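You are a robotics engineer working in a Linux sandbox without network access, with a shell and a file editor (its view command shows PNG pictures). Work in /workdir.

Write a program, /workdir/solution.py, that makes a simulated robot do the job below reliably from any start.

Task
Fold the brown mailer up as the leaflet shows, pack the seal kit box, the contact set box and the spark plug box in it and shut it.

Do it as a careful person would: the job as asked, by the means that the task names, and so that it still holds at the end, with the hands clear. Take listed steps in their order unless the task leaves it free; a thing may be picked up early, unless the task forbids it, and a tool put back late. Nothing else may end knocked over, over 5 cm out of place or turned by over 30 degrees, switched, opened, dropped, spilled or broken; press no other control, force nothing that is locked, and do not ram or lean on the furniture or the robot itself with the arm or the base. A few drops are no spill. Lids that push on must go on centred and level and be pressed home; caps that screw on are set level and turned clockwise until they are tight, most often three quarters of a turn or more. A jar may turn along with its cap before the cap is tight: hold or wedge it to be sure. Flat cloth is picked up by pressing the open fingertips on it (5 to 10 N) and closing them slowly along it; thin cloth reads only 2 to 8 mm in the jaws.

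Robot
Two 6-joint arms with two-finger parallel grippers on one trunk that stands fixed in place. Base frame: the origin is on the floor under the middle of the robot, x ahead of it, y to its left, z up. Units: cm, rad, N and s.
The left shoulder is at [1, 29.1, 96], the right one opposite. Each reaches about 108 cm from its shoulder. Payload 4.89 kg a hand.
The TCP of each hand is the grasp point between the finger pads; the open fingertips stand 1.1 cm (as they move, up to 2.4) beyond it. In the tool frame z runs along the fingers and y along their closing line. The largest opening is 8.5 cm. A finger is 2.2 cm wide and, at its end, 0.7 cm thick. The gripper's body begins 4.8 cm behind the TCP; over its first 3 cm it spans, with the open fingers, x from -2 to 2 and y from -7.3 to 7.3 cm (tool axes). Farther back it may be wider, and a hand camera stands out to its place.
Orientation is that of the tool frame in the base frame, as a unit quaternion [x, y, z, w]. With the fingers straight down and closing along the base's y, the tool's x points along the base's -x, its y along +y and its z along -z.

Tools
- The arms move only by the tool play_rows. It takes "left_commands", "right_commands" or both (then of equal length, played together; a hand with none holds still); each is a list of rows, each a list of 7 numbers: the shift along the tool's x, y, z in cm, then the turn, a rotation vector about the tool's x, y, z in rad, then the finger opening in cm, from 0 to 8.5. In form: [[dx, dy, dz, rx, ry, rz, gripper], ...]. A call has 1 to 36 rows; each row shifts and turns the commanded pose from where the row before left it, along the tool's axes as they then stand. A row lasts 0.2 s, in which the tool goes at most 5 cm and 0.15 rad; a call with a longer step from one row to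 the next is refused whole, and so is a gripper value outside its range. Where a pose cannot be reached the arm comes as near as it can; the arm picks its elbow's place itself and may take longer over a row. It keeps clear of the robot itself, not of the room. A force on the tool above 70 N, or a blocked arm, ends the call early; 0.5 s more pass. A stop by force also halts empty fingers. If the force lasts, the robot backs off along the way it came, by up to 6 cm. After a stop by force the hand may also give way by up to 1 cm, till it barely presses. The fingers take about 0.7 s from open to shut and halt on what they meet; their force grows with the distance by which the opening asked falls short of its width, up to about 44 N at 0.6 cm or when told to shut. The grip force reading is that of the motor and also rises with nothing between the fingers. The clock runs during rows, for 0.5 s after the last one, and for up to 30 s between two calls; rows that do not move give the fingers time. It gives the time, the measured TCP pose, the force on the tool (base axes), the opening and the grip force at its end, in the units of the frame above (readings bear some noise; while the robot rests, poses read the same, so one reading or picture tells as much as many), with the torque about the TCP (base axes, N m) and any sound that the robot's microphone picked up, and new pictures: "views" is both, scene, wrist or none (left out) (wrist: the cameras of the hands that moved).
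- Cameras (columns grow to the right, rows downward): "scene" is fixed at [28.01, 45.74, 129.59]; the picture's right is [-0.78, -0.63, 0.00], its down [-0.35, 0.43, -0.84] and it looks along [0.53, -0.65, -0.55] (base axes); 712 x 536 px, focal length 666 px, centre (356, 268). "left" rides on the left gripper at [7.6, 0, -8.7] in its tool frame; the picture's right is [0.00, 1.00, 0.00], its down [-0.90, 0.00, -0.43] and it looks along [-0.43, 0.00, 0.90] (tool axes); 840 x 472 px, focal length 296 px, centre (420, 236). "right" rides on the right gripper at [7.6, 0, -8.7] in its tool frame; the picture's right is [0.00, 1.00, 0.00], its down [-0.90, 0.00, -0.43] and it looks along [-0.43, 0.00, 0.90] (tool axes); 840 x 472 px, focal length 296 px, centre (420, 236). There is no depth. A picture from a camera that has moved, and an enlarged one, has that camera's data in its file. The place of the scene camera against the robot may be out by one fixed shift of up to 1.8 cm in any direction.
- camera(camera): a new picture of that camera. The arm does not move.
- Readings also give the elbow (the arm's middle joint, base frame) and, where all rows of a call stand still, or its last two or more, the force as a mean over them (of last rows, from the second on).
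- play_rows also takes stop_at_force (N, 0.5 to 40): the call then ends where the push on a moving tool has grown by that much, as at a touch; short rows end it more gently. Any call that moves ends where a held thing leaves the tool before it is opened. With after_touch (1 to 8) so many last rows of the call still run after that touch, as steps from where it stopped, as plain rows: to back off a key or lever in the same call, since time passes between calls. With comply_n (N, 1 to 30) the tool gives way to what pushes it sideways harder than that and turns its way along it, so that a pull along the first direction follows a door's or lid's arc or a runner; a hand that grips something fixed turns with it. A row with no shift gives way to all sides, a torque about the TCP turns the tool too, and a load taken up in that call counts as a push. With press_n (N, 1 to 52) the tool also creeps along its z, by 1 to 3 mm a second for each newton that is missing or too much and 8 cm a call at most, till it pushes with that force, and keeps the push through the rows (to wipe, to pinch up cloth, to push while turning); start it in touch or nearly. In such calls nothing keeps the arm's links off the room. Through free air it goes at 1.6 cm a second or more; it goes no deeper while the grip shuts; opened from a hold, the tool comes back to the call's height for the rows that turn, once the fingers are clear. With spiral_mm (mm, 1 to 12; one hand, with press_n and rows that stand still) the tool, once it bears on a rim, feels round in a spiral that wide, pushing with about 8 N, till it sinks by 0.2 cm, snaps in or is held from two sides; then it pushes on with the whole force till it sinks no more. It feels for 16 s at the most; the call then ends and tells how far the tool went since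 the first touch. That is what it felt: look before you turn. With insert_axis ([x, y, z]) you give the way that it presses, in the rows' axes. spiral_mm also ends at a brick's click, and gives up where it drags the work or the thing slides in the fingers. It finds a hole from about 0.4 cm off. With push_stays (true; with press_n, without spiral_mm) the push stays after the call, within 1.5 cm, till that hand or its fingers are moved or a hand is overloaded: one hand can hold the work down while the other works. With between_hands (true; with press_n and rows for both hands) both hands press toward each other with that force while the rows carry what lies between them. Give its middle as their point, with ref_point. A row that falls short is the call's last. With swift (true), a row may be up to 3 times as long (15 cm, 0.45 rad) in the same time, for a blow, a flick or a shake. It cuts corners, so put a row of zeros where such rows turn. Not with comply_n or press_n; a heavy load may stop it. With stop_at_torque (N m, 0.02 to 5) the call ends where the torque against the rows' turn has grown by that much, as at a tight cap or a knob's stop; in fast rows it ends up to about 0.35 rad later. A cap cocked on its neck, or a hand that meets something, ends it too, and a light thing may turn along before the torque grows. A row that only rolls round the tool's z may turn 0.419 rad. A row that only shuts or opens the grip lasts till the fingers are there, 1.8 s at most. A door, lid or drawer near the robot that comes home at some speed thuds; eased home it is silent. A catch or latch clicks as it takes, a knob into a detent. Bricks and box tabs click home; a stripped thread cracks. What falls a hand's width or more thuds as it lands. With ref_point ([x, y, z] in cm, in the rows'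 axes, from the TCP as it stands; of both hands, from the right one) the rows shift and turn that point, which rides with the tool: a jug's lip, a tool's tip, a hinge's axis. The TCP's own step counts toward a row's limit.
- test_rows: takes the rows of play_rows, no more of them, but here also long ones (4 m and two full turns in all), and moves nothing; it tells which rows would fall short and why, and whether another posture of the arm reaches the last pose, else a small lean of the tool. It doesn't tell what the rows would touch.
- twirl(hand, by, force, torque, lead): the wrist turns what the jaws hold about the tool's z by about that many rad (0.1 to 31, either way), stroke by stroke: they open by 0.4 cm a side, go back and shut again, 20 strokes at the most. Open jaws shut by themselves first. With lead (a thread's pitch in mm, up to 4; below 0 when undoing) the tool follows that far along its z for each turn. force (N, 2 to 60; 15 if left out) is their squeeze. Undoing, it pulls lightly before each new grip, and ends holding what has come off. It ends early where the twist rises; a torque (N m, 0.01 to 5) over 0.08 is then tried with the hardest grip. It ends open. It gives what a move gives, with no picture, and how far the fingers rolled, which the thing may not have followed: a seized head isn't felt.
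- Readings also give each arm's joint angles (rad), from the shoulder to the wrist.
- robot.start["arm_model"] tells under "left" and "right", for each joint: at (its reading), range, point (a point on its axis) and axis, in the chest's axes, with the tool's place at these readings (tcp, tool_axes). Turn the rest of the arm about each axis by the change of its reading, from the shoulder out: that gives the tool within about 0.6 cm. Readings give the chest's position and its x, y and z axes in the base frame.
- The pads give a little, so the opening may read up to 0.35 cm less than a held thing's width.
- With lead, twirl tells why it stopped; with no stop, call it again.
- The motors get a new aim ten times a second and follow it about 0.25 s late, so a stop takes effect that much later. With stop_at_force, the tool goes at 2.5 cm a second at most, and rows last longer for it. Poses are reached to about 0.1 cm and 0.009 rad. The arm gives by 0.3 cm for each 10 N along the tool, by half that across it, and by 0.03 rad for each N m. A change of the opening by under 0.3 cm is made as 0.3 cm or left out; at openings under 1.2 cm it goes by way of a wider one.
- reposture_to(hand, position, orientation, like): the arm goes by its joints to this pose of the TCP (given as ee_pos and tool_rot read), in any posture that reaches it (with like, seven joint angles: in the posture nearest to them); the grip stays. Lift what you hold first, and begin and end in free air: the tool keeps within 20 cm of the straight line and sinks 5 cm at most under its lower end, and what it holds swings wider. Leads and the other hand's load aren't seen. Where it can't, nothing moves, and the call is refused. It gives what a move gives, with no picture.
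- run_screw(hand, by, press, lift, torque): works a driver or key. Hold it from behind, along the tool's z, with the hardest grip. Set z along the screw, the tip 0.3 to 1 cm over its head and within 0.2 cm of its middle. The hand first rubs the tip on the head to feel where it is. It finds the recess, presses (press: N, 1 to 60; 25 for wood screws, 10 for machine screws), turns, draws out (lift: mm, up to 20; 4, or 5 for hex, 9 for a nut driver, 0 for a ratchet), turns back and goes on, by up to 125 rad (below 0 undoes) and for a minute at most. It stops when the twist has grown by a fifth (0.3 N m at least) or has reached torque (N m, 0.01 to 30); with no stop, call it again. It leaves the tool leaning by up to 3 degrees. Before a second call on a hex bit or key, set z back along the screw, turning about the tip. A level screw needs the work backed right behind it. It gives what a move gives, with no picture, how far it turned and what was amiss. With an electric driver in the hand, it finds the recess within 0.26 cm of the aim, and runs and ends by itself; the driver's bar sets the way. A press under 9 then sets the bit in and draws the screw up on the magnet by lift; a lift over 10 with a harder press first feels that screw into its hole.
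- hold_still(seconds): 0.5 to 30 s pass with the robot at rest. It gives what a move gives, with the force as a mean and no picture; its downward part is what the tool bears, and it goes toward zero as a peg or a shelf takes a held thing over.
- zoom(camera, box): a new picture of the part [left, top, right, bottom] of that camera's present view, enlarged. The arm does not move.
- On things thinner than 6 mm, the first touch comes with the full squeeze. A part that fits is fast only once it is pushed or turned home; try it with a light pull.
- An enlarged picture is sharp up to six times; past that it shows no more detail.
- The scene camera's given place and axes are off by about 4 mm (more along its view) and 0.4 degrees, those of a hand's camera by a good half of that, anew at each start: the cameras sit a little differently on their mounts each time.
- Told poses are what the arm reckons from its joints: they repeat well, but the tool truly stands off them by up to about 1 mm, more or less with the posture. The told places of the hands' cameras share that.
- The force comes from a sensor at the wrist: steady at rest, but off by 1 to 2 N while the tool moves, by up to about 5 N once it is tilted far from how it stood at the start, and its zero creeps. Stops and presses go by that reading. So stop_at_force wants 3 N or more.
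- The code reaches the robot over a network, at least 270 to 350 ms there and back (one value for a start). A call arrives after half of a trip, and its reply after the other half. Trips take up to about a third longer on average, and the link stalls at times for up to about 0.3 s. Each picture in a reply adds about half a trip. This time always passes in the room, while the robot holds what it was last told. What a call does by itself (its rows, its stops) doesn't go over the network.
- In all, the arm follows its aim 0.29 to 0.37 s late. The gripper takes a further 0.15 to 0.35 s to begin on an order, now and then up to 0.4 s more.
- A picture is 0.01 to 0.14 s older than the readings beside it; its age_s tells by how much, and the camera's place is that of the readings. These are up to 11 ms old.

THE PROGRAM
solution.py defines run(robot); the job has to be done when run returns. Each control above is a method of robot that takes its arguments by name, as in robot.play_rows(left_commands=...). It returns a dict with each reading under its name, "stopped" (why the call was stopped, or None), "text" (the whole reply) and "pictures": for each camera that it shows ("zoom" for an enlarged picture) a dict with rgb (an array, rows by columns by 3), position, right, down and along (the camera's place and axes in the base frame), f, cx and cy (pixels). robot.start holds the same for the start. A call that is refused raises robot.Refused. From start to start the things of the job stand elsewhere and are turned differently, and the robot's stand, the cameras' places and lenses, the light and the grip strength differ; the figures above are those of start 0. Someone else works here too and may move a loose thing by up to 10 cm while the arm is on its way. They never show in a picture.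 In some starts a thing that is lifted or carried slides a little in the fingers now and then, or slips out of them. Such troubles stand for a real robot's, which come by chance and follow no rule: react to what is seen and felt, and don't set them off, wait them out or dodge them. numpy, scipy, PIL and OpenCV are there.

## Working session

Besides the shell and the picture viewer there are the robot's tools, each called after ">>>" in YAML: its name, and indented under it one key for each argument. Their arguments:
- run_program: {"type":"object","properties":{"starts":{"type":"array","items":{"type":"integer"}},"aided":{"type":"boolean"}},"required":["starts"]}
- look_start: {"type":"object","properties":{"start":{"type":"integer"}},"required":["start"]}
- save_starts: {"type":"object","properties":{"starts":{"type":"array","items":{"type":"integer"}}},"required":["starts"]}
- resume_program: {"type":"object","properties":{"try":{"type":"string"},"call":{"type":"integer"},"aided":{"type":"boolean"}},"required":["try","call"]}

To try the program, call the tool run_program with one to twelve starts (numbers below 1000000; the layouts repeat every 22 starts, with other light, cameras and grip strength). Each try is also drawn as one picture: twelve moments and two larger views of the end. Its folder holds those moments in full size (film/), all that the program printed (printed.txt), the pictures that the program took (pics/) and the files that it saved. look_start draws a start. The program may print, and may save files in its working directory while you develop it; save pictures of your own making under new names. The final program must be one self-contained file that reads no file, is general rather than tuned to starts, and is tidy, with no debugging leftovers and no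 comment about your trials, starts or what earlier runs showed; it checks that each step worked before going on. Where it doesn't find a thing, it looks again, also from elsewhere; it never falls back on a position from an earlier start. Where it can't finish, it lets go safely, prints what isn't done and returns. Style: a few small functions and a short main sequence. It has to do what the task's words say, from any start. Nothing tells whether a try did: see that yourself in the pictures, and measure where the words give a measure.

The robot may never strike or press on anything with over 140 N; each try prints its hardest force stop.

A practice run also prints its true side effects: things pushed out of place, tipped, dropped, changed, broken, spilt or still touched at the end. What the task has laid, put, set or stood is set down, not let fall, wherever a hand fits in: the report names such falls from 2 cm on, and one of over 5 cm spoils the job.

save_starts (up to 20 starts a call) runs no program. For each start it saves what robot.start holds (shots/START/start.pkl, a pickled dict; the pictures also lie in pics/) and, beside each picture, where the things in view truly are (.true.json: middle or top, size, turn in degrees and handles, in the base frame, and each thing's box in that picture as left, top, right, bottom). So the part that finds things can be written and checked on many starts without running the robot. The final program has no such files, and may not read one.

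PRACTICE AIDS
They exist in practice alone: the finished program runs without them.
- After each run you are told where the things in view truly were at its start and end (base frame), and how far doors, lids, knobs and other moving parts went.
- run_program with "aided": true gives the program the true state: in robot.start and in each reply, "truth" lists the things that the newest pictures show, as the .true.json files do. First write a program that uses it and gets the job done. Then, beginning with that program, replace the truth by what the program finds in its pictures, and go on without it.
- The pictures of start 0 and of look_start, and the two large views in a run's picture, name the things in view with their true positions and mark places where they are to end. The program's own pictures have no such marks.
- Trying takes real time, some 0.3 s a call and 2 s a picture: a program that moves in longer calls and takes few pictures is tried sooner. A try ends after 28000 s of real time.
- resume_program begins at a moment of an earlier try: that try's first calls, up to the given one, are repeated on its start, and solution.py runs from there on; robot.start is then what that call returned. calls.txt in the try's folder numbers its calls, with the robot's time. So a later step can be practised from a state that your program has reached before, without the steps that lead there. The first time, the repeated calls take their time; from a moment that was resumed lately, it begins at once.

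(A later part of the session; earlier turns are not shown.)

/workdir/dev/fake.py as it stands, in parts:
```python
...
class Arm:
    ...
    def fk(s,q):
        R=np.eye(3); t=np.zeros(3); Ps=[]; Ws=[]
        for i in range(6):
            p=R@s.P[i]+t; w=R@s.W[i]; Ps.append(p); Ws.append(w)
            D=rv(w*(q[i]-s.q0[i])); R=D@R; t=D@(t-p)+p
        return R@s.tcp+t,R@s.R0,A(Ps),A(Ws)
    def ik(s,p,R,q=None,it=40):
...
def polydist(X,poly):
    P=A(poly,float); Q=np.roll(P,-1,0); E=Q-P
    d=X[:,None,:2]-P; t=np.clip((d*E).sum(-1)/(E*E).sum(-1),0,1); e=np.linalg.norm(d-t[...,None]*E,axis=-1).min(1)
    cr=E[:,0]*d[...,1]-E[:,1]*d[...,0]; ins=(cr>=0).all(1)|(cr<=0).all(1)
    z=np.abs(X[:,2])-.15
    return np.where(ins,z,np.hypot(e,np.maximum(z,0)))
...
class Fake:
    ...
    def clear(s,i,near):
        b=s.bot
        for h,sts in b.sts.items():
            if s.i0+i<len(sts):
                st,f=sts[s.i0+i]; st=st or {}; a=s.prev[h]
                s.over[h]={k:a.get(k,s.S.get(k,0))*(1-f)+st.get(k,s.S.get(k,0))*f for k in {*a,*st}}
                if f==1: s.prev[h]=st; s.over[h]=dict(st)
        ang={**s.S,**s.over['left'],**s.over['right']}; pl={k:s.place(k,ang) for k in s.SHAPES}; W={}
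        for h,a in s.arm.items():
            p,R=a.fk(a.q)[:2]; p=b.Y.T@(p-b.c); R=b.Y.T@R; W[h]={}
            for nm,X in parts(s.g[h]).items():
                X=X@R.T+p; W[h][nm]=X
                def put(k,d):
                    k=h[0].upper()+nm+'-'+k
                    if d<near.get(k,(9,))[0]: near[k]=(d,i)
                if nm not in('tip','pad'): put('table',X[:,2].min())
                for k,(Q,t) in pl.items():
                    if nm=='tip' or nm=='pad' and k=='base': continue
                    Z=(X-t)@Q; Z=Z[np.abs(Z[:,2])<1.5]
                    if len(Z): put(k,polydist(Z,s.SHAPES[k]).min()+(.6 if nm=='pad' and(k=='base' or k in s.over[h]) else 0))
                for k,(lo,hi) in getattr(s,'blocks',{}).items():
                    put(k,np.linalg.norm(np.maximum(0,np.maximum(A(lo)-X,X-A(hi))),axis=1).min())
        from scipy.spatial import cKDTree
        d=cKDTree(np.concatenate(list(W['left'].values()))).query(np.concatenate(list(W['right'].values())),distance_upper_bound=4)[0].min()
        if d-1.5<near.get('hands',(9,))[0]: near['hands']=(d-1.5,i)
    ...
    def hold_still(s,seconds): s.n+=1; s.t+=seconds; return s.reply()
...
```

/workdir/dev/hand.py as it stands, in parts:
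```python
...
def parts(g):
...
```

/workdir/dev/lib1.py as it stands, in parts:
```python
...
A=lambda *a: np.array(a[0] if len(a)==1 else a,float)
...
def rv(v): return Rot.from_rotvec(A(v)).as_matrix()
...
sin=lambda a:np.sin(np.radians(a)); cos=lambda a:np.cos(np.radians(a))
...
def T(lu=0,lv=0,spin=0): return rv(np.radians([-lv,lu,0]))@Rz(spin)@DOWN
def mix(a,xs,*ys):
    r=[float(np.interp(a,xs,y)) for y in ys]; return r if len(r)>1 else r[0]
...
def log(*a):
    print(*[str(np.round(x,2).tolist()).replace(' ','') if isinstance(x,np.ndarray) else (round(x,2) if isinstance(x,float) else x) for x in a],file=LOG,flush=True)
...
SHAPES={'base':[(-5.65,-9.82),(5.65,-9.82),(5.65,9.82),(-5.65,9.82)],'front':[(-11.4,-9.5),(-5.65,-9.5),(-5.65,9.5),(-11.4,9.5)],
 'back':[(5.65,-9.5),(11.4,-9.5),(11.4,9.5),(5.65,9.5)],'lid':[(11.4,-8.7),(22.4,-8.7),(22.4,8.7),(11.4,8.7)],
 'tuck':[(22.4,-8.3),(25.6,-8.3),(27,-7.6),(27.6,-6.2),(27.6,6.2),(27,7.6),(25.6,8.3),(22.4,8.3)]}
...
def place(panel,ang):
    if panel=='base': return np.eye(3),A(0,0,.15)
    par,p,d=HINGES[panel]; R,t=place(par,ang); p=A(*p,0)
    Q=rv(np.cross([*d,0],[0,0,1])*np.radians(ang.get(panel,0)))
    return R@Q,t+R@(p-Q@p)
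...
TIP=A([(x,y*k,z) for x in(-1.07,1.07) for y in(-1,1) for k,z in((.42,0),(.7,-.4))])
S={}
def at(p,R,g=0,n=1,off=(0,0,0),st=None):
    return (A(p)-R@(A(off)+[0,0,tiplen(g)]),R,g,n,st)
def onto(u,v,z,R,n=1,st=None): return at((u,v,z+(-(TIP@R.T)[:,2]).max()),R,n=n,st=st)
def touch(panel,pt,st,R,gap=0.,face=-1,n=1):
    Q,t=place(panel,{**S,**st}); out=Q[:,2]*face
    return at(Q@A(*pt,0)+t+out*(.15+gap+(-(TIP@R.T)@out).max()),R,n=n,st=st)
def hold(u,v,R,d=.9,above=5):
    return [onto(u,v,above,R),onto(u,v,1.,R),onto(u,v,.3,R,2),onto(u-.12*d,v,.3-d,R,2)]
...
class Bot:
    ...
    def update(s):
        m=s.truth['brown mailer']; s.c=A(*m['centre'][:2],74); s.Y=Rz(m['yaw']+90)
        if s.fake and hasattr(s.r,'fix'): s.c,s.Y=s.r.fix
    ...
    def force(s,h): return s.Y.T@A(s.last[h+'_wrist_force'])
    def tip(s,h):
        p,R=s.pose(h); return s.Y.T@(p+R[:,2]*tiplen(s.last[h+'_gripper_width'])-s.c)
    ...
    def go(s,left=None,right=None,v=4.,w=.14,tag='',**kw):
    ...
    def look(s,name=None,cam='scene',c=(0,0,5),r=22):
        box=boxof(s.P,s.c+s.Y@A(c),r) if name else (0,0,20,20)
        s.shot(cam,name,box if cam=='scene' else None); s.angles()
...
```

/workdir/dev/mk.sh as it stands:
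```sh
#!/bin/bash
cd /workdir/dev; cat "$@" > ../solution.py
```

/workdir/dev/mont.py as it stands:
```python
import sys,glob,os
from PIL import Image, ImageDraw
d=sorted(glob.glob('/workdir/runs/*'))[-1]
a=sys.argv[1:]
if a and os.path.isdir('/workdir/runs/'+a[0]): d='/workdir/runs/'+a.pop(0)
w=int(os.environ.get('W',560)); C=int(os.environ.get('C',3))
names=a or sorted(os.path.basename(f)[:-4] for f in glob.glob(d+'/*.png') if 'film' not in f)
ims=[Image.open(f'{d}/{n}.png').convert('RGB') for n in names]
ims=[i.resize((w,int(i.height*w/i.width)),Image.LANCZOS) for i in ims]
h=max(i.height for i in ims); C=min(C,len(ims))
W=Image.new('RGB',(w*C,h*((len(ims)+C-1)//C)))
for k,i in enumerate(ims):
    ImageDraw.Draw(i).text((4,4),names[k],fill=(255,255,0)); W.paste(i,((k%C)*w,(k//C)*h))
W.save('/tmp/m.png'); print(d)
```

```bash
cd /workdir/dev; cat $(python3 mont.py)/log.txt
```

```text
     ([66.4, 4.2, 74.1], 1.0, 0)
2 A hold t 4.9 L [-13.2,2.4,-0.1] F[0,0,0] R [10.2,2.6,0.8] F[-2,1,13] 
3 A push t 7.0 L [-12.5,2.5,-0.2] F[-9,1,3] R F[-1,2,12] 
4 A lift t 11.1 L [-11.0,2.5,5.0] F[-10,0,3] R F[4,2,12] 
5 A raise t 18.9 L [-6.0,22.0,20.0] F[0,0,0] R F[2,2,14] 
6 A over t 23.6 L [21.1,17.0,19.0] F[0,-1,0] R [-1.6,-0.9,7.5] F[-2,0,-1] 
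7 A press t 27.1 L F[0,-1,0] R [-4.1,-1.0,0.8] F[-1,0,15] 
    back=24 front=1 ([66.4, 4.2, 74.1], 1.0, 0)
9 B reach t 29.5 L [21.0,10.0,5.6] F[0,-1,0] R F[-3,0,16] 
10 B lid t 33.7 L [8.0,10.4,13.7] F[1,-1,0] R F[-3,-1,16] 
11 B slide t 38.5 L [3.7,0.9,4.4] F[0,0,-1] R F[-4,-1,16] 
    back=20 front=1 ([66.4, 4.2, 74.1], 1.0, 0)
13 B away t 42.2 L F[0,-1,-1] R [-16.0,-21.0,6.7] F[-3,0,-2] 
    back=20 front=1 ([66.4, 4.2, 74.2], 1.0, 0)
15 B 155 t 45.5 L [1.9,0.9,2.6] F[1,0,0] R F[-2,0,-2] 
    back=20 front=1 ([66.4, 4.2, 74.2], 1.0, 0)
17 B 172 t 48.1 L [1.3,0.9,1.1] F[0,0,0] R F[-3,0,-2] 
    back=20 front=1 ([66.4, 4.2, 74.2], 1.0, 0)
19 B back t 52.4 L [11.5,2.9,5.0] F[-1,-1,0] R F[-3,0,-2] 
20 B park t 58.5 L [-8.0,23.9,15.9] F[0,0,0] R F[-2,0,-1] 
    front=1 ([66.4, 4.2, 74.2], 1.0, 0)
22 C hold t 62.8 L [-13.3,5.4,-0.1] F[0,0,0] R [2.6,-5.0,0.5] F[0,-1,14] 
23 C push t 64.8 L [-12.4,5.4,-0.1] F[-6,0,0] R F[0,-1,14] 
24 C lift t 67.9 L [-11.2,5.4,2.1] F[1,0,0] R F[0,-1,14] 
    back=20 ([66.6, 4.3, 74.1], 0.0, 0)
26 C fold t 74.7 L [-1.2,5.4,1.3] F[1,0,0] R F[0,-1,14] 
    back=20 ([66.6, 4.3, 74.1], 0.0, 0)
28 C back t 80.2 L [-8.0,24.0,16.1] F[0,-1,0] R F[0,-1,14] 
    back=20 ([66.6, 4.3, 74.1], 0.0, 0)
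```

View /tmp/m.png

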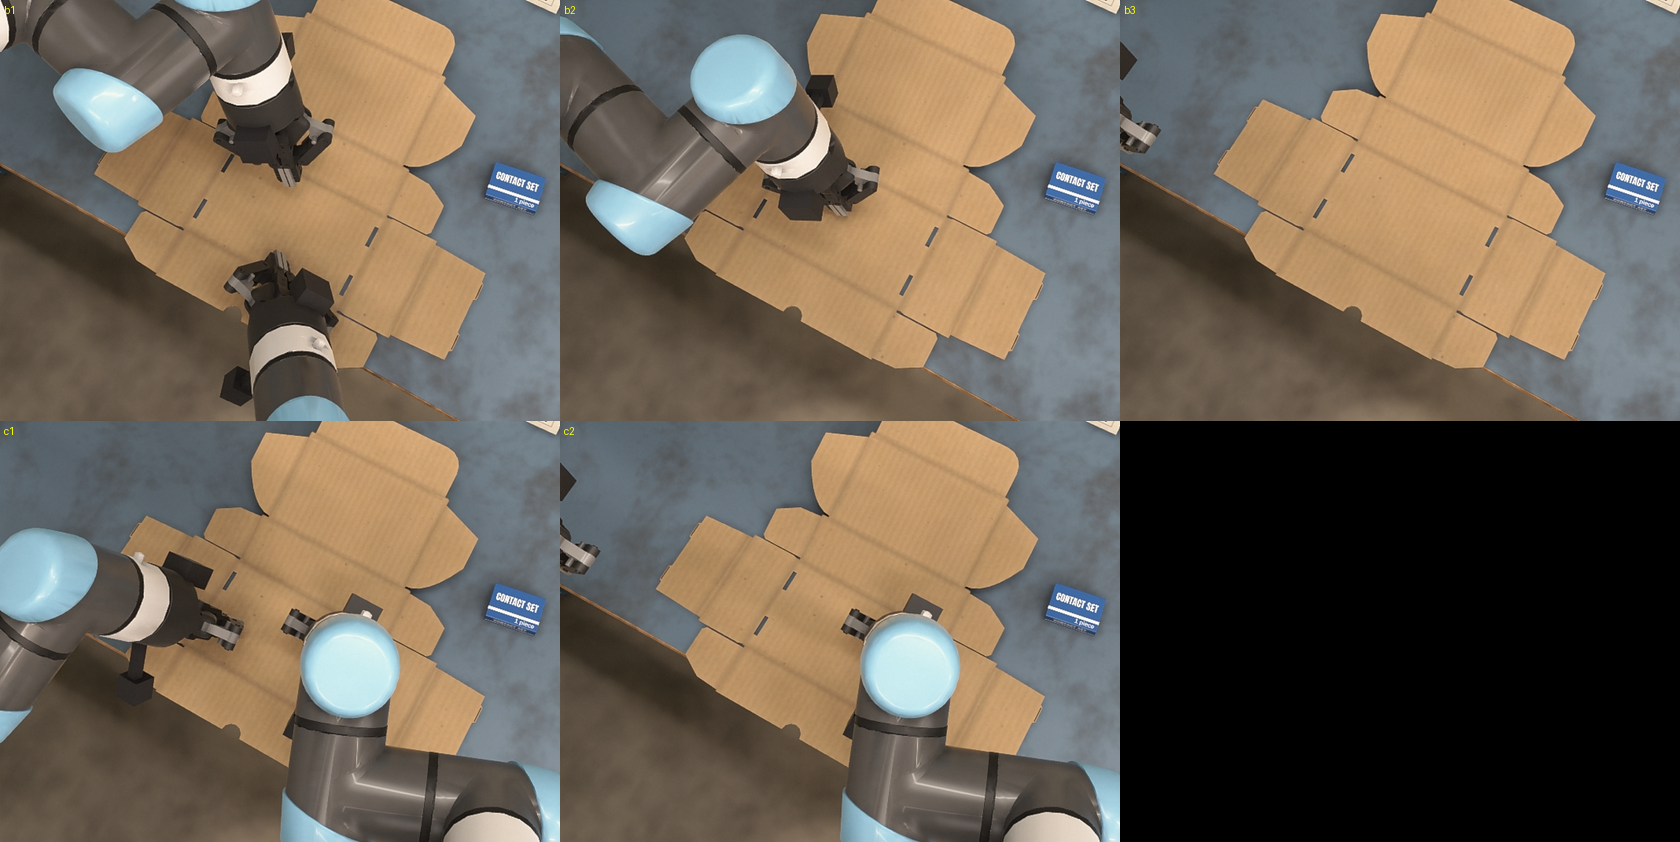

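```bash
cd /workdir/dev; cat > e8.py <<'E'
def main(b):
    def f(h='left'):
        r=b.r.hold_still(seconds=.5); b.last=r; log('   F',b.force('left').round(1),b.force('right').round(1),b.tip('left'),b.tip('right'))
    RR=T(0,-25); RL=T(0,0)
    b.go(right=[onto(0,-7,5,RR),onto(0,-7,1,RR,3)],left=[onto(-2,7,5,RL),onto(-2,7,1,RL,3)]); f()
    b.go(right=[onto(-.2,-7,-1.5,RR,4)],left=[onto(-2,7,-.15,RL,3)]); f()
    b.go(left=[onto(-2,9,-.15,RL)],v=.4); f()
    b.go(left=[onto(-2,5,-.15,RL)],v=.4); f()
    b.look()
    b.go(left=[onto(-2,5,2,RL),onto(0,28,2,RL),onto(0,28,.5,RL,2)]); f()
    b.go(left=[onto(0,28,-.45,RL,2),onto(0,31,-.45,RL,8)]); f()
    b.go(left=[onto(0,27,-.45,RL,10)]); f()
    b.go(left=[onto(0,27,2,RL)],right=[onto(-.2,-7,-.6,RR,2),onto(-.2,-5,-.6,RR,6)]); f()
    b.go(right=[onto(-.2,-8,-.6,RR,8)]); f(); b.look()
E
./mk.sh lib1.py e8.py; python3 fake.py 45
```

```text
19  (8) Rpad-outerR:0.5@7
t 27.599999999999998 calls 21
```

>>> run_program:
  starts: [45]
  aided: true

```text
start 45: the program ran to its end; ended at 40 s after 21 calls; force stops 0; side effects: pk box is still touched; picture: runs/015_start45/film.png
truly, at the start (base frame, cm): brown mailer middle [66.4, 4.2, 74.1], turned -89.0 degrees; seal kit box middle [85.7, -33.1, 74.9], turned 91.0 degrees; brown mailer inside top [66.8, 4.2, 74.3], turned -89.0 degrees; contact set box middle [81.7, -16.3, 74.9], turned -81.0 degrees; spark plug box middle [91.9, 34.4, 75.1], turned -142.0 degrees; brown mailer right inner wall middle [66.7, -14.9, 74.1], turned to 0.0 degrees (shut 90.0, open 0.0); brown mailer right wall top middle [66.6, -11.8, 74.1], turned to 0.0 degrees (shut 90.0, open 0.0); brown mailer left inner wall middle [66.1, 23.4, 74.1], turned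 to 0.0 degrees (shut 90.0, open 0.0); brown mailer right front ear middle [58.1, -7.9, 74.1], turned to -0.0 degrees (shut 90.0, open 0.0); brown mailer right outer wall middle [66.6, -8.5, 74.1], turned to -0.0 degrees (shut 90.0, open 0.0); brown mailer left wall top middle [66.1, 20.2, 74.1], turned to 0.0 degrees (shut 90.0, open 0.0); brown mailer left outer wall middle [66.2, 17.0, 74.1], turned to -0.0 degrees (shut 90.0, open 0.0); brown mailer left back ear middle [74.6, 16.3, 74.1], turned to 0.0 degrees (shut 90.0, open 0.0); brown mailer right back ear middle [75.0, -7.6, 74.1], turned to 0.0 degrees (shut 90.0, open 0.0); brown mailer left front ear middle [57.8, 16.1, 74.1], turned to -0.0 degrees (shut 90.0, open 0.0); brown mailer left lid wing middle [83.2, 15.3, 74.1], turned to 0.0 degrees (shut 90.0, open 0.0)
truly, at the end (base frame, cm): brown mailer middle [66.4, 4.2, 74.1], turned -89.0 degrees; seal kit box middle [85.7, -33.1, 74.9], turned 91.0 degrees; brown mailer inside top [66.8, 4.2, 74.3], turned -89.0 degrees; contact set box middle [81.7, -16.3, 74.9], turned -81.0 degrees; spark plug box middle [91.9, 34.4, 75.1], turned -142.0 degrees; brown mailer right outer wall middle [66.6, -8.5, 74.1], turned to 0.0 degrees (shut 90.0, open 0.0); brown mailer right wall top middle [66.6, -11.7, 74.2], turned to -0.0 degrees (shut 90.0, open 0.0); brown mailer left inner wall middle [66.1, 23.4, 74.2], turned to 0.0 degrees (shut 90.0, open 0.0); brown mailer right front ear middle [58.2, -7.9, 74.2], turned to 0.0 degrees (shut 90.0, open 0.0); brown mailer right back ear middle [75.0, -7.6, 74.2], turned to 0.0 degrees (shut 90.0, open 0.0); brown mailer right inner wall middle [66.7, -14.9, 74.2], turned to -0.0 degrees (shut 90.0, open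 0.0); brown mailer left wall top middle [66.1, 20.2, 74.2], turned to -0.0 degrees (shut 90.0, open 0.0); brown mailer front wall middle [57.9, 4.1, 74.2], turned to 0.0 degrees (shut 90.0, open 0.0); brown mailer back wall middle [75.0, 4.4, 74.1], turned to 0.0 degrees (shut 90.0, open 0.0); brown mailer left outer wall middle [66.2, 17.0, 74.2], turned to -0.0 degrees (shut 90.0, open 0.0); brown mailer right lid wing middle [83.6, -6.3, 74.1], turned to 0.0 degrees (shut 90.0, open 0.0)
truly, parts that move: brown mailer right inner wall turns from 90 (shut) to 0 (open) degrees: 0 at the start, 0 to 0 on the way, -0 at the end; brown mailer right wall top turns from 90 (shut) to 0 (open) degrees: 0 at the start, 0 to 0 on the way, -0 at the end; brown mailer left inner wall turns from 90 (shut) to 0 (open) degrees: 0 at the start, 0 to 0 on the way, 0 at the end; brown mailer right front ear turns from 90 (shut) to 0 (open) degrees: -0 at the start, -0 to -0 on the way, 0 at the end; brown mailer right outer wall turns from 90 (shut) to 0 (open) degrees: -0 at the start, -0 to -0 on the way, 0 at the end; brown mailer left wall top turns from 90 (shut) to 0 (open) degrees: 0 at the start, 0 to 0 on the way, -0 at the end; brown mailer left outer wall turns from 90 (shut) to 0 (open) degrees: -0 at the start, -0 to -0 on the way, -0 at the end; brown mailer left back ear turns from 90 (shut) to 0 (open) degrees: 0 at the start, 0 to 0 on the way, -0 at the end
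```

```bash
cd /workdir; grep -v ' t ' $(ls -d runs/* | tail -1)/log.txt
```

```text
     ([66.4, 4.2, 74.1], 1.0, 0)
   F [-0.0,-0.1,0.8] [-0.1,0.7,-0.5] [-1.98,7.0,0.99] [0.02,-6.95,1.24]
   F [-0.7,0.5,7.5] [-5.6,-2.9,32.7] [-2.03,7.02,0.26] [-0.07,-6.97,0.27]
   F [-0.4,-4.5,6.6] [-5.5,-2.6,32.9] [-2.01,8.81,0.27] [-0.06,-6.97,0.27]
   F [-0.1,4.3,7.7] [-5.3,-3.0,32.8] [-1.93,5.18,0.27] [-0.06,-6.97,0.27]
     ([66.4, 4.2, 74.1], 1.0, 0)
   F [-0.2,-0.1,0.1] [-5.2,-2.8,33.2] [0.04,27.94,0.54] [-0.05,-6.97,0.27]
   F [-2.1,-9.2,10.5] [-4.7,-2.1,32.6] [0.03,30.66,0.0] [-0.04,-6.97,0.27]
   F [-2.3,8.7,9.5] [-4.7,-2.4,32.4] [0.07,27.3,-0.01] [-0.03,-6.96,0.27]
   F [0.0,0.2,-0.3] [0.3,-7.8,13.6] [-0.01,26.97,2.0] [-0.01,-5.21,0.31]
   F [-0.1,0.2,-0.4] [-0.5,8.9,12.6] [-0.01,27.0,1.99] [-0.13,-7.58,0.32]
     ([66.4, 4.2, 74.1], 1.0, 0)
```

```bash
cd /workdir/dev
cat > ops.py <<'E'
PARK=at((-8,24,16),T())
def under(hinge_u,sg,a,r,v,R,st=None,n=1):
    out=A(sg*sin(a),0,-cos(a))
    return at(A(hinge_u+sg*r*cos(a),v,.15+r*sin(a))+out*(.15+(-(TIP@R.T)@out).max()),R,st=st,n=n)
def raise_base(b):
    RR=T(18,-25,90); V=2; X=(-1.07,0,0)
    b.go(right=hold(10.1,V,RR,1.5),left=[at((-12.2,V,8),T(),off=X),at((-12.2,V,1),T(),off=X),at((-12.2,V,-.12),T(),off=X,n=4)],tag='A hold')
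    b.go(left=[at((-11.1,V,-.12),T(),off=X)],v=.25,tag='A push')
    edge=lambda a,r,lean: at((5.65-r*cos(a),V,r*sin(a)),T(-lean),off=X)
    RL=T(-40); up=lambda a,r=15.8: under(5.65,-1,a,r,V,RL)
    b.go(left=[edge(2,16.72,0),edge(5,16.68,5),edge(10,16.62,15),edge(15,16.55,28),edge(20,16.5,40)],v=.5,w=.06,tag='A lift')
    b.go(left=[up(25,17),up(32,16.3),up(40,16),up(50),up(62),up(74),up(84),up(90),under(5.65,-1,90,15.8,V,RL,n=2)],v=2,tag='A raise')
    b.look()
    b.go(left=[up(70),up(50),up(30),onto(-10,V+1,.4,T(-42,12))],v=3,tag='A wait')
    b.look('a1')
def fold_front(b):
    RR=T(18,-25,90); R2=T(15,-32,0); H=(2.0,1); V=3; r=5.65-H[0]
    press=lambda a: onto(5.65-r*cos(a),H[1],r*sin(a)+.3,R2)
    b.go(right=[onto(10.1,2,2,RR),onto(8,1,7,T(18,-28,45)),onto(4.5,H[1],6,R2),press(55)],v=2,tag='C over')
    S['back']=38
    b.go(right=[press(40),press(25),press(10),onto(H[0]-.15,H[1],-1.4,R2,4)],v=.6,tag='C press')
    b.look('c0')
    lean=lambda a: T(*mix(a,[0,60,160],[-42,-42,-15],[12,18,22]))
    fw=lambda a,r=4.6: touch('front',(-5.65-r,V),{'front':a},lean(a))
    b.go(left=[fw(30,5.3),fw(45,5.1),fw(60,4.9)]+[fw(a) for a in (75,90,105,120,135,150,160,172)],v=.7,tag='C fold')
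    b.look('c1'); S.update(front=86,feL=-35,feR=-35)
    b.go(left=[fw(a) for a in (150,130,110,90,70)]+[at((-13,8,10),lean(70)),at((-6,22,20),T(0,10,-60))],v=2,tag='C back')
    b.look('c2'); b.update()
    return H,R2
def fold_back(b,H0,R0):
    H=(-2.6,-4); R2=T(-3,-42,-8)
    RL=T(0,35,-158); X=(-1.07,0,0)
    def wing(a,r=15.1,du=0,d=2.6): return at(A(5.65+r*cos(a)+du,11.3,r*sin(a))+RL[:,2]*d,RL,off=X,st={'back':max(a,38)})
    b.go(right=[onto(*H0,1.5,R0,2),onto(*H,2,R2),onto(*H,.3,R2,2),onto(H[0]-.15,H[1],-1.2,R2,2)],left=[at((10,24,20),T(0,20,-120)),at((22.5,17,15),RL),wing(18,du=1.2)],tag='B reach')
    b.go(left=[wing(a) for a in(22,30,40,50,60,72,85)],v=1.2,tag='B lid')
    b.look()
    back=lambda a,r,v,R=RL: touch('back',(5.65+r,v),{'back':a},R)
    R3=T(14,15,-158); R4=T(0,12,-158)
    b.go(left=[back(98,12.5,9.3),back(108,11.5,7.5,T(8,30,-158)),back(112,9,4,R3),back(113,4.5,0,R3),back(121,4.5,0,R3)],v=1.2,tag='B slide')
    b.look('b1')
    b.go(right=[onto(H[0],H[1],.8,R2,2),onto(H[0],H[1]-3,2,R2),onto(H[0],H[1]-20,6,R2)],tag='B away')
    b.look()
    b.go(left=[back(a,4.5,0,R4) for a in(140,150)],v=.4,tag='B 150')
    b.look()
    b.go(left=[back(a,4.5,0,R4) for a in(160,172)],v=.4,tag='B 172')
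    b.look('b2'); S.update(back=88,beL=-35,beR=-35)
    b.go(left=[back(150,4.5,0,R4),back(130,4.5,0,R3),back(112,4.5,0,T(22,15,-158)),back(95,4.5,0,T(30,15,-158)),at((11.5,3,5),T(32,15,-158))],v=1.5,tag='B back')
    b.go(left=[at((14,16,10),T(15,25,-158)),at((12,28,14),T(0,10,-100)),PARK],tag='B park')
    b.look('b3'); b.update()
E
cat > e7.py <<'E'
def main(b):
    raise_base(b); fold_back(b,*fold_front(b))
E
./mk.sh lib1.py ops.py e7.py; python3 fake.py 45;  X=70.4 Y=0 python3 fake.py 45 | grep -E 'IK|LIM|GAP'
```

```text
2 A hold (17) Rpad-back:-0.1@16 Rpad-lid:0.0@16
3 A push (5) Rpad-back:-0.1@0 Rpad-lid:0.0@0
4 A lift (15) Rpad-back:-0.1@0 Rpad-lid:0.0@0
5 A raise (16) Rpad-back:-0.1@0 Rpad-lid:0.0@0
7 A wait (9) Rpad-back:-0.1@0 Rpad-lid:0.0@0
10 C press (10) Rlink-base:0.7@9
12 C fold (29) Rlink-base:0.7@0
14 C back (20) Rlink-base:0.7@0
16 B reach (18) Rbody-feR:0.2@8 Rlink-front:0.3@8 Rlink-feR:0.3@8 Rlink-base:0.4@8 Rlink-outerR:0.4@8 Rbody-front:0.6@8
17 B lid (19) Lpad-wingL:-0.1@9 Llink-wingL:-0.0@5 Rbody-feR:0.2@0 Rlink-front:0.3@0 Rlink-feR:0.3@0 Rlink-base:0.4@0 Rlink-outerR:0.4@0 Rbody-front:0.6@0
19 B slide (17) Rbox-wingR:-0.1@13 Lpad-wingL:-0.1@1 Rbody-wingR:-0.1@16 Rlink-lid:-0.1@16 Rbody-lid:-0.1@16 Llink-wingL:0.1@4 Rbody-feR:0.2@0 Rlink-front:0.3@0 Rlink-feR:0.3@0 Lpad-lid:0.4@5 Rlink-base:0.4@0 Rlink-outerR:0.4@0 Rbody-front:0.6@0 Llink-lid:0.7@7
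21 B away (8) Rlink-lid:-0.1@0 Rlink-wingR:-0.1@2 Rbody-wingR:-0.1@0 Rbody-lid:-0.1@0 Rbox-wingR:-0.1@0 Rlink-front:0.4@0 Rlink-feR:0.5@0 Rbody-feR:0.7@0
27 B back (13) Lpad-lid:0.7@7
t 65.7 calls 29
27 B back (13) Lwrist-table:-16.3@12 Lcam-table:-11.3@9 Llink-table:-7.7@9 Lbody-table:-7.4@12 Lbox-table:-1.9@12 Llink-lid:-0.1@8 Llink-back:-0.1@8 Llink-outerL:-0.1@9 Lbox-outerL:-0.1@11 Llink-wingL:-0.1@8 Lbody-base:-0.1@9 Lbody-back:-0.1@9 Llink-feL:-0.1@12 Lbox-base:-0.1@10 Lbox-back:-0.1@9 Lbody-feL:-0.1@11 Lbody-lid:-0.1@8 Lbody-front:-0.1@10 Llink-front:-0.1@11 Lbody-outerL:-0.1@11 Lbody-innerL:-0.1@12 Lbody-topL:-0.1@12 Lbody-beL:-0.1@9 Llink-base:-0.1@9 Lbox-lid:0.1@8 Lbox-topL:0.2@12 Llink-beL:0.3@8 Lpad-back:0.5@8 Lcam-feL:0.6@10 Lpad-lid:0.7@7 IK left 81.4 LIM left j2 0.0
28 B park (25) Lwrist-table:-16.5@6 Lbody-table:-8.5@6 Lbox-table:-4.4@7 Llink-table:-1.1@6 Lbox-outerL:-0.1@1 Llink-innerL:-0.1@4 Lbody-innerL:-0.1@2 Lbody-outerL:-0.1@0 Lbox-topL:-0.1@1 Lbox-innerL:-0.1@3 Lbody-topL:-0.1@1 Llink-outerL:0.4@1 Llink-base:0.6@0 Llink-feL:0.6@0 IK left 94.4 LIM left j2 0.0
```

```bash
cd /workdir/dev; cat > opt.py <<'E'
import os,sys,pickle
os.makedirs('/tmp/fk',exist_ok=True); os.chdir('/tmp/fk'); sys.path.insert(0,'/workdir/dev')
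from fake import polydist,Arm
from hand import parts
exec(open('/workdir/dev/lib1.py').read())
AM=pickle.load(open('/workdir/shots/45/start.pkl','rb'))['arm_model']
def clear(wp,states,skip=('tip','pad'),show=False):
    p,R,g=wp[:3]; best=(9,)
    for nm,X in parts(g).items():
        if nm in skip: continue
        X=X[::2]@R.T+p; best=min(best,(X[:,2].min()+.3,nm,'table'))
        for st in states:
            for k in SHAPES:
                Q,t=place(k,st); Z=(X-t)@Q; Z=Z[np.abs(Z[:,2])<4]
                if len(Z): best=min(best,(polydist(Z,SHAPES[k]).min()+(.6 if k in('base','outerL','outerR') and not st.get(k) else 0),nm,k))
    return best
def reach(wp,h,xs=(62,70.4)):
    for x in xs:
        a=Arm(AM[h]); p0,R0=a.fk(a.q)[:2]; p,R=A(x,0,74)+wp[0],wp[1]; w=Rot.from_matrix(R0.T@R).as_rotvec()
        for f in np.linspace(.2,1,5): a.q,e=a.ik(p0+(p-p0)*f,R0@rv(w*f))
        if e>.05 or a.q[2]<.35: return False
    return True
def search(f,lo,hi,n=250,seed=0):
    rng=np.random.default_rng(seed); lo,hi=A(lo),A(hi); R=[]
    for i in range(n):
        x=rng.uniform(lo,hi) if i<n//2 else np.clip(max(R,key=lambda r:r[0][0])[1]+rng.normal(size=len(lo))*(hi-lo)*.1,lo,hi)
        R.append((f(x),x))
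    for s,x in sorted(R,key=lambda r:-r[0][0])[:3]: print(round(s[0],2),s[1:],x.round(1))
E
cat > /tmp/o.py <<'E'
exec(open('/workdir/dev/opt.py').read())
F=dict(front=86,feL=-35,feR=-35)
sts=[dict(F,back=a) for a in(105,121)]
for vlo,vhi in((-4,-3),(-7.5,-6.5)):
    search(lambda x:clear(onto(x[0],x[1],.3,T(*x[2:])),sts),(-4,vlo,-25,-60,-100),(-1,vhi,10,-15,100))
E
time python3 /tmp/o.py
```

```text
-0.13 ('body', 'wingR') [ -4.   -3.3   0.1 -30.9  22.3]
-0.13 ('body', 'lid') [ -1.7  -3.4 -13.7 -27.7  -3.1]
-0.13 ('body', 'lid') [ -4.   -3.3   5.2 -33.3  11.4]
0.62 ('body', 'wingR') [ -3.   -7.3   7.1 -54.8  46.2]
0.61 ('link', 'feR') [ -3.1  -7.3   5.8 -55.2  47.4]
0.57 ('link', 'beR') [ -3.   -7.2   7.3 -54.5  47. ]
real	0m19.025s
user	0m18.871s
sys	0m0.040s
```

```bash
cd /workdir/dev; cat > /tmp/o.py <<'E'
exec(open('/workdir/dev/opt.py').read())
sts=[dict(front=30,back=a) for a in(110,125)]
search(lambda x:clear(onto(x[0],x[1],.3,T(*x[2:])),sts),(-4,-2,-50,-50,-100),(-1,0,0,0,100))
print()
sts=[dict(front=a,back=89,beL=-35,beR=-35) for a in(100,125)]
search(lambda x:clear(onto(x[0],x[1],.3,T(*x[2:])),sts),(-1,-1,-25,-50,-60),(3,0,0,-28,60))
sts=[dict(front=a,back=89,beL=-35,beR=-35,feR=-f) for a,f in((125,0),(145,40),(168,65))]
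search(lambda x:clear(onto(x[0],x[1],.3,T(*x[2:])),sts),(-1,-1,-25,-50,-60),(4,0,0,-15,60))
E
time python3 /tmp/o.py
```

```text
1.6 ('box', 'lid') [ -2.7  -0.6 -38.8 -12.1   3.3]
1.58 ('box', 'tuck') [ -2.6  -0.7 -39.  -12.5   2.6]
1.56 ('link', 'front') [ -2.1  -0.9 -41.1 -16.9   1.2]

0.68 ('link', 'front') [  2.2  -0.7 -15.4 -35.6  17.4]
0.66 ('box', 'lid') [  2.5  -0.7 -16.1 -35.   21.8]
0.65 ('box', 'lid') [  2.3  -0.7 -15.5 -35.8  16.9]
1.36 ('link', 'front') [  4.   -0.2 -25.  -15.    4.1]
1.33 ('box', 'lid') [  4.   -0.4 -25.  -18.4   2.8]
1.32 ('link', 'front') [  4.   -0.3 -25.  -17.    2.2]
real	0m33.108s
user	0m31.879s
sys	0m0.071s
```

```bash
cd /workdir/dev; python3 - <<'E'
s=open('ops.py').read()
s=s[:s.index('def fold_front')]+'''def start_front(b):
    RR=T(18,-25,90); R2=T(10,-30,0); H=(1.5,1); V=3; r=5.65-H[0]
    press=lambda a: onto(5.65-r*cos(a),H[1],r*sin(a)+.3,R2)
    b.go(right=[onto(10.1,2,2,RR),onto(8,1,7,T(18,-28,45)),onto(4.5,H[1],6,R2),press(55)],v=2,tag='C over')
    S['back']=38
    b.go(right=[press(40),press(25),press(10),onto(H[0]-.15,H[1],-1.2,R2,4)],v=.6,tag='C press')
    b.look('c0')
    lean=T(-42,15)
    fw=lambda a,r=4.8: touch('front',(-5.65-r,V),{'front':a},lean)
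    b.go(left=[fw(30,5.3),fw(45,5.1),fw(60,4.9)]+[fw(a) for a in (75,90,102)],v=.7,tag='C bend')
    b.look(); S.update(front=52)
    b.go(left=[fw(80)],v=1,tag='C 80'); b.go(left=[fw(65)],v=1,tag='C 65')
    b.go(left=[fw(45,5.3),at((-14,8,8),lean),at((-6,22,20),T(0,10,-60))],v=3,tag='C back')
    b.look('c2'); b.update()
    return H,R2
def fold_back(b,H0,R0):
    H=(-2.3,0); R2=T(-35,-20,0)
    RL=T(0,35,-158); X=(-1.07,0,0)
    def wing(a,r=15.1,du=0,d=2.6): return at(A(5.65+r*cos(a)+du,11.3,r*sin(a))+RL[:,2]*d,RL,off=X,st={'back':max(a,38)})
    b.go(right=[onto(*H0,1.5,R0,2),onto(*H,2,R2),onto(*H,.3,R2,2),onto(H[0]-.15,H[1],-1.2,R2,2)],left=[at((10,24,20),T(0,20,-120)),at((22.5,17,15),RL),wing(18,du=1.2)],tag='B reach')
    b.go(left=[wing(a) for a in(22,30,40,50,60,72,85)],v=1.2,tag='B lid')
    b.look()
    back=lambda a,r,v,R=RL: touch('back',(5.65+r,v),{'back':a},R)
    R3=T(14,15,-158); R4=T(0,12,-158)
    b.go(left=[back(98,12.5,9.3),back(108,11.5,7.5,T(8,30,-158)),back(112,9,4,R3),back(113,4.5,0,R3),back(121,4.5,0,R3)],v=1.2,tag='B slide')
    b.look('b1')
    b.go(right=[onto(H[0],H[1],.8,R2,2),onto(H[0]-.5,H[1]-4,1.5,T(-35,-30)),onto(H[0]-1,H[1]-24,3,T(-30,-35))],tag='B away')
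    b.look()
    b.go(left=[back(a,4.5,0,R4) for a in(140,150)],v=.4,tag='B 150')
    b.look()
    b.go(left=[back(a,4.5,0,R4) for a in(160,172)],v=.4,tag='B 172')
    b.look('b2'); S.update(back=88,beL=-35,beR=-35)
    b.go(left=[back(150,4.5,0,R4),back(130,4.5,0,R3)],v=1.5,tag='B 130')
    b.go(left=[back(112,4.5,0,R3)],v=1.5,tag='B 112')
    b.go(left=[at((9,1,4.5),R3),at((12,3,5),R3)],v=1.5,tag='B back')
    b.go(left=[at((14,16,10),T(10,25,-158)),at((12,28,14),T(0,10,-100)),PARK],tag='B park')
    b.look('b3'); b.update()
def fold_front(b):
    R2=T(-20,-24,5); H=(3.1,-1); V=2.5
    lean=lambda a: T(*mix(a,[50,120,165],[-42,-30,-15],[18,28,32]))
    fw=lambda a,r=4.6: touch('front',(-5.65-r,V),{'front':a},lean(a))
    b.go(right=[at((-2,-10,9),R2)]+hold(*H,R2,1.5,6),left=[at((-14,V+3,6),lean(0)),at((-12.5,V,2.2),lean(0)),fw(42)],tag='F hold')
    b.go(left=[fw(a) for a in (60,75,90,105,120,135,150,160,172)],v=.7,tag='F fold')
    b.look('f1'); S.update(front=86,feL=-35,feR=-35)
    b.go(left=[fw(a) for a in (150,130,110,90,70)]+[at((-13,8,10),lean(70)),PARK],v=2,tag='F back')
    b.look('f2'); b.update()
'''
open('ops.py','w').write(s)
s=open('fake.py').read()
s=s.replace("if nm=='tip' or nm=='pad' and k=='base': continue","if nm=='tip' or nm=='pad' and Q[2,2]>.99: continue")
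open('fake.py','w').write(s)
E
cat > e7.py <<'E'
def main(b):
    raise_base(b); fold_back(b,*start_front(b)); fold_front(b)
E
./mk.sh lib1.py ops.py e7.py; python3 fake.py 45;  X=70.4 Y=0 python3 fake.py 45 | grep -E 'IK|LIM|GAP' | cut -c1-200
```

```text
18 B reach (18) Rlink-front:-0.1@11 Rbody-front:-0.1@11 Rlink-feR:0.4@11
19 B lid (19) Rlink-front:-0.1@0 Lpad-wingL:-0.1@9 Rbody-front:-0.1@0 Llink-wingL:-0.0@5 Rlink-feR:0.4@0
21 B slide (17) Rlink-front:-0.1@0 Lpad-wingL:-0.1@1 Rbody-front:-0.1@0 Llink-wingL:0.1@4 Lpad-lid:0.4@5 Rlink-feR:0.4@0 Llink-lid:0.7@7
23 B away (10) Rbody-front:0.3@0 Rlink-front:0.3@0 Rlink-feR:0.5@3
30 B 112 (2) Lpad-lid:0.7@1
31 B back (6) Lbox-tuck:-0.1@2 Lbox-lid:-0.1@2 Lbody-lid:0.6@2
34 F hold (13) Rcam-front:0.2@12 Lpad-front:0.7@8
35 F fold (24) hands:-0.3@19 Rcam-front:-0.1@2 Rbody-front:-0.1@14 Rlink-front:0.0@20 Rlink-feR:0.6@18
37 F back (19) hands:-0.3@0 Rcam-front:-0.1@4 Rlink-front:0.1@0 Rbody-front:0.2@1 Rlink-feR:0.6@0
t 80.20000000000002 calls 38
```

```bash
cd /workdir/dev; cat >> opt.py <<'E'
from scipy.spatial import cKDTree
def cloud(wp): return np.concatenate([X[::3] for X in parts(wp[2]).values()])@wp[1].T+wp[0]
def gap(a,b): return (cKDTree(cloud(a)).query(cloud(b))[0].min()-2,'hands')
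E
cat > /tmp/o.py <<'E'
exec(open('/workdir/dev/opt.py').read())
for f in (35,45):
    sts=[dict(front=f,back=a) for a in(110,122)]
    search(lambda x:clear(onto(x[0],x[1],.3,T(*x[2:])),sts),(-4,-2,-50,-50,-40),(1,0,0,0,40),150)
print()
sts=[dict(front=a,back=89,beL=-35,beR=-35) for a in(60,80,100,122)]
P=touch('front',(-10.25,2.5),{'front':122},T(-28,30))
def f(x):
    w=onto(x[0],x[1],.3,T(*x[2:])); return min(clear(w,sts),gap(w,P))
search(f,(1,-3,-25,-40,-30),(3,0,0,0,30),150)
E
time python3 /tmp/o.py
```

```text
1.56 ('body', 'front') [ -2.   -1.2 -38.  -22.8   7. ]
1.55 ('box', 'lid') [ -1.1  -1.1 -41.  -15.7   6.7]
1.51 ('cam', 'table') [ -1.9  -1.  -38.3 -25.6   9.5]
1.53 ('body', 'front') [ -1.8  -1.  -39.3 -10.    8.1]
1.4 ('link', 'front') [ -1.5  -1.  -40.8  -8.7  11. ]
1.4 ('box', 'lid') [ -1.7  -1.2 -38.4 -12.6  11.5]

1.17 ('box', 'wingR') [  2.   -2.6 -15.3 -25.9   3.9]
1.16 ('box', 'wingR') [  2.5  -3.  -17.2 -21.4   3. ]
1.13 ('link', 'front') [  2.   -3.  -15.2 -23.7   2. ]
real	0m20.042s
user	0m20.091s
sys	0m0.053s
```

```bash
cd /workdir/dev; python3 - <<'E'
s=open('fake.py').read()
s=s.replace("W[h]={}\n","W[h]={}\n            z=(parts(s.g[h])['tip']@R.T+p)[:,2].min()\n            if z<-.2: p=p+[0,0,.3-z]\n")
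open('fake.py','w').write(s)
s=open('ops.py').read()
s=s.replace("(75,90,102)","(75,92)").replace("S.update(front=52)","S.update(front=46)").replace("fw(80)],v=1,tag='C 80'); b.go(left=[fw(65)],v=1,tag='C 65')","fw(75)],v=1,tag='C 75'); b.go(left=[fw(60)],v=1,tag='C 60')").replace("[fw(45,5.3),at","[fw(38,5.3),at")
s=s.replace("H=(-2.3,0); R2=T(-35,-20,0)","H=(-1.8,-1); R2=T(-39,-14,8)").replace("onto(H[0]-.5,H[1]-4,1.5,T(-35,-30)),onto(H[0]-1,H[1]-24,3,T(-30,-35))","onto(H[0],H[1]-4,1.2,R2),onto(H[0]-.5,H[1]-18,1.5,R2),onto(-4,-26,8,T(-20,-20))")
s=s[:s.index('def fold_front')]+'''def fold_front(b):
    R2=T(-16,-23,3); H=(2.2,-2.5); V=2.5
    lean=lambda a: T(*mix(a,[50,122,165],[-42,-28,-18],[18,30,20]))
    fw=lambda a,r=4.6: touch('front',(-5.65-r,V),{'front':a},lean(a))
    b.go(right=[at((-2,-10,9),R2)]+hold(*H,R2,1.5,6),left=[at((-14,V+3,6),lean(0)),at((-12.8,V,1.8),lean(0)),fw(38)],tag='F hold')
    b.go(left=[fw(a) for a in (60,75,90,105,122)],v=.7,tag='F 122')
    b.look()
    b.go(right=[onto(*H,.8,R2,2),onto(H[0]-.5,H[1]-3,7,R2),onto(-3,-20,12,R2)],tag='F away')
    b.go(left=[fw(a) for a in (135,150,160,172)],v=.5,tag='F fold')
    b.look('f1'); S.update(front=86,feL=-35,feR=-35)
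    b.go(left=[fw(a) for a in (150,130,110,90,70)]+[at((-13,8,10),lean(70)),PARK],v=2,tag='F back')
    b.look('f2'); b.update()
'''
open('ops.py','w').write(s)
E
./mk.sh lib1.py ops.py e7.py; python3 fake.py 45;  X=70.4 Y=0 python3 fake.py 45 | grep -E 'IK|LIM|GAP' | cut -c1-200;X=62 Y=0 python3 fake.py 45 | grep -E 'IK|LIM|GAP' | cut -c1-200
```

```text
19 B lid (19) Lpad-wingL:-0.1@9 Llink-wingL:-0.0@5
21 B slide (17) Lpad-wingL:-0.1@1 Llink-wingL:0.1@4 Lpad-lid:0.4@5 Llink-lid:0.7@7
23 B away (11) Rbody-front:0.7@0
30 B 112 (2) Lpad-lid:0.7@1
31 B back (6) Lbox-tuck:-0.1@2 Lbox-lid:-0.1@2 Lbody-lid:0.6@2
34 F hold (14) Lpad-front:0.6@8
35 F 122 (15) Lpad-front:0.7@0
t 83.80000000000003 calls 41
```

>>> run_program:
  starts: [45]
  aided: true

```text
start 45: the program ran to its end; ended at 99 s after 41 calls; force stops 0; side effects: none; picture: runs/016_start45/film.png
truly, at the start (base frame, cm): brown mailer middle [66.4, 4.2, 74.1], turned -89.0 degrees; seal kit box middle [85.7, -33.1, 74.9], turned 91.0 degrees; brown mailer inside top [66.8, 4.2, 74.3], turned -89.0 degrees; contact set box middle [81.7, -16.3, 74.9], turned -81.0 degrees; spark plug box middle [91.9, 34.4, 75.1], turned -142.0 degrees; brown mailer right inner wall middle [66.7, -14.9, 74.1], turned to 0.0 degrees (shut 90.0, open 0.0); brown mailer right wall top middle [66.6, -11.8, 74.1], turned to 0.0 degrees (shut 90.0, open 0.0); brown mailer left inner wall middle [66.1, 23.4, 74.1], turned to 0.0 degrees (shut 90.0, open 0.0); brown mailer right front ear middle [58.1, -7.9, 74.1], turned to -0.0 degrees (shut 90.0, open 0.0); brown mailer right outer wall middle [66.6, -8.5, 74.1], turned to -0.0 degrees (shut 90.0, open 0.0); brown mailer left wall top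 middle [66.1, 20.2, 74.1], turned to 0.0 degrees (shut 90.0, open 0.0); brown mailer left outer wall middle [66.2, 17.0, 74.1], turned to -0.0 degrees (shut 90.0, open 0.0); brown mailer left back ear middle [74.6, 16.3, 74.1], turned to 0.0 degrees (shut 90.0, open 0.0); brown mailer right back ear middle [75.0, -7.6, 74.1], turned to 0.0 degrees (shut 90.0, open 0.0); brown mailer left front ear middle [57.8, 16.1, 74.1], turned to -0.0 degrees (shut 90.0, open 0.0); brown mailer left lid wing middle [83.2, 15.3, 74.1], turned to 0.0 degrees (shut 90.0, open 0.0)
truly, at the end (base frame, cm): brown mailer middle [49.8, 0.4, 8.7], turned -97.0 degrees; seal kit box middle [85.7, -33.1, 74.9], turned 91.0 degrees; brown mailer inside top [49.4, 0.4, 8.8], turned -97.0 degrees; contact set box middle [81.7, -16.3, 74.9], turned -81.0 degrees; spark plug box middle [91.9, 34.4, 75.1], turned -142.0 degrees
truly, parts that move: brown mailer right inner wall turns from 90 (shut) to 0 (open) degrees: 0 at the start, 0 to 0 on the way, -0 at the end; brown mailer right wall top turns from 90 (shut) to 0 (open) degrees: 0 at the start, 0 to 0 on the way, -0 at the end; brown mailer left inner wall turns from 90 (shut) to 0 (open) degrees: 0 at the start, 0 to 0 on the way, 0 at the end; brown mailer right front ear turns from 90 (shut) to 0 (open) degrees: -0 at the start, -0 to -0 on the way, 0 at the end; brown mailer right outer wall turns from 90 (shut) to 0 (open) degrees: -0 at the start, -0 to 0.8 on the way, 0.8 at the end; brown mailer left wall top turns from 90 (shut) to 0 (open) degrees: 0 at the start, 0 to 0 on the way, -0 at the end; brown mailer left outer wall turns from 90 (shut) to 0 (open) degrees: -0 at the start, -0 to 0.9 on the way, 0.3 at the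 end; brown mailer left back ear turns from 90 (shut) to 0 (open) degrees: 0 at the start, 0 to 0.1 on the way, 0.1 at the end
```

```bash
cd /workdir/dev; cat $(W=420 C=4 python3 mont.py)/log.txt
```

```text
     ([66.4, 4.2, 74.1], 1.0, 0)
2 A hold t 4.9 L [-13.3,2.0,-0.1] F[0,0,0] R [10.1,2.0,0.7] F[-1,1,23] 
3 A push t 7.0 L [-12.5,2.0,-0.1] F[-8,-2,1] R F[-1,1,23] 
4 A lift t 11.1 L [-11.1,2.0,5.0] F[-11,0,3] R F[-1,1,23] 
5 A raise t 15.4 L [4.6,2.0,16.0] F[0,1,1] R F[-1,1,24] 
    back=88 front=5 lid=1 ([71.9, 4.3, 79.8], 1.0, 88)
7 A wait t 18.9 L [-10.0,3.0,1.2] F[1,0,1] R F[-1,1,24] 
    back=43 front=1 lid=1 ([67.9, 4.3, 78.1], 1.0, 44)
9 C over t 23.9 L F[2,0,1] R [3.3,1.0,4.2] F[0,2,-1] 
10 C press t 27.0 L F[0,1,-4] R [1.5,1.0,0.6] F[-7,-3,26] 
    back=38 front=32 outerL=1 outerR=1 ([66.3, 4.2, 74.3], 1.0, 1)
12 C bend t 31.5 L [-6.6,3.0,5.0] F[-2,1,-1] R F[-4,0,24] 
    back=38 front=91 outerL=1 outerR=1 ([66.3, 4.3, 74.1], 1.0, 0)
14 C 75 t 33.6 L [-8.1,3.1,4.6] F[0,0,2] R F[-4,0,24] 
15 C 60 t 35.0 L [-9.2,3.0,3.7] F[1,1,1] R F[-4,0,24] 
16 C back t 38.8 L [-6.0,22.0,20.0] F[0,0,-1] R F[-4,-1,24] 
    back=38 front=47 outerL=1 outerR=1 ([66.3, 4.3, 74.1], 1.0, 0)
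18 B reach t 44.4 L [22.2,10.2,2.3] F[1,-1,0] R [-1.9,-1.0,1.0] F[-3,-3,24] 
19 B lid t 49.3 L [8.0,10.1,12.7] F[2,-1,-1] R F[-3,-3,24] 
    back=83 front=47 lid=5 outerL=1 outerR=1 wingL=4 ([66.3, 4.3, 74.1], 1.0, 0)
21 B slide t 54.2 L [4.3,0.0,4.5] F[3,1,1] R F[-3,-3,24] 
    back=119 front=47 lid=1 outerR=1 wingL=1 ([66.3, 4.3, 74.1], 1.0, 0)
23 B away t 58.4 L F[1,0,1] R [-4.0,-26.0,8.5] F[-1,-1,-1] 
    back=109 front=46 lid=1 wingL=1 ([65.2, 4.3, 74.2], 1.0, 0)
25 B 150 t 61.9 L [2.2,0.1,3.0] F[0,0,0] R F[-2,-1,-1]  heard: thud
     ([49.8, 0.4, 8.7], -7.0, 148)
27 B 172 t 64.7 L [1.3,0.1,1.1] F[0,-1,0] R F[-1,-1,-1] 
     ([49.8, 0.4, 8.7], -7.0, 148)
29 B 130 t 67.3 L [3.4,0.1,4.2] F[0,-1,-1] R F[-1,-1,-1] 
30 B 112 t 68.8 L [5.0,0.1,4.7] F[0,0,0] R F[-1,-1,-1] 
31 B back t 71.0 L [12.0,3.1,5.0] F[-1,-1,-1] R F[-1,-1,-1] 
32 B park t 77.2 L [-8.0,24.0,16.0] F[0,0,0] R F[-1,-1,-1] 
     ([49.8, 0.4, 8.7], -7.0, 148)
34 F hold t 82.0 L [-10.2,2.6,1.9] F[1,0,0] R [2.0,-2.5,-0.7] F[-1,-1,-1] 
35 F 122 t 86.2 L [-4.0,2.6,4.5] F[1,0,-1] R F[-1,-1,-1] 
     ([49.8, 0.4, 8.7], -7.0, 148)
37 F away t 89.6 L F[1,-1,0] R [-3.0,-20.0,12.4] F[-1,-1,-1] 
38 F fold t 92.6 L [-1.2,2.6,1.2] F[1,-1,0] R F[-1,0,0] 
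     ([49.8, 0.4, 8.7], -7.0, 148)
40 F back t 98.3 L [-8.1,24.1,16.1] F[0,0,0] R F[-1,-1,0] 
     ([49.8, 0.4, 8.7], -7.0, 148)
```

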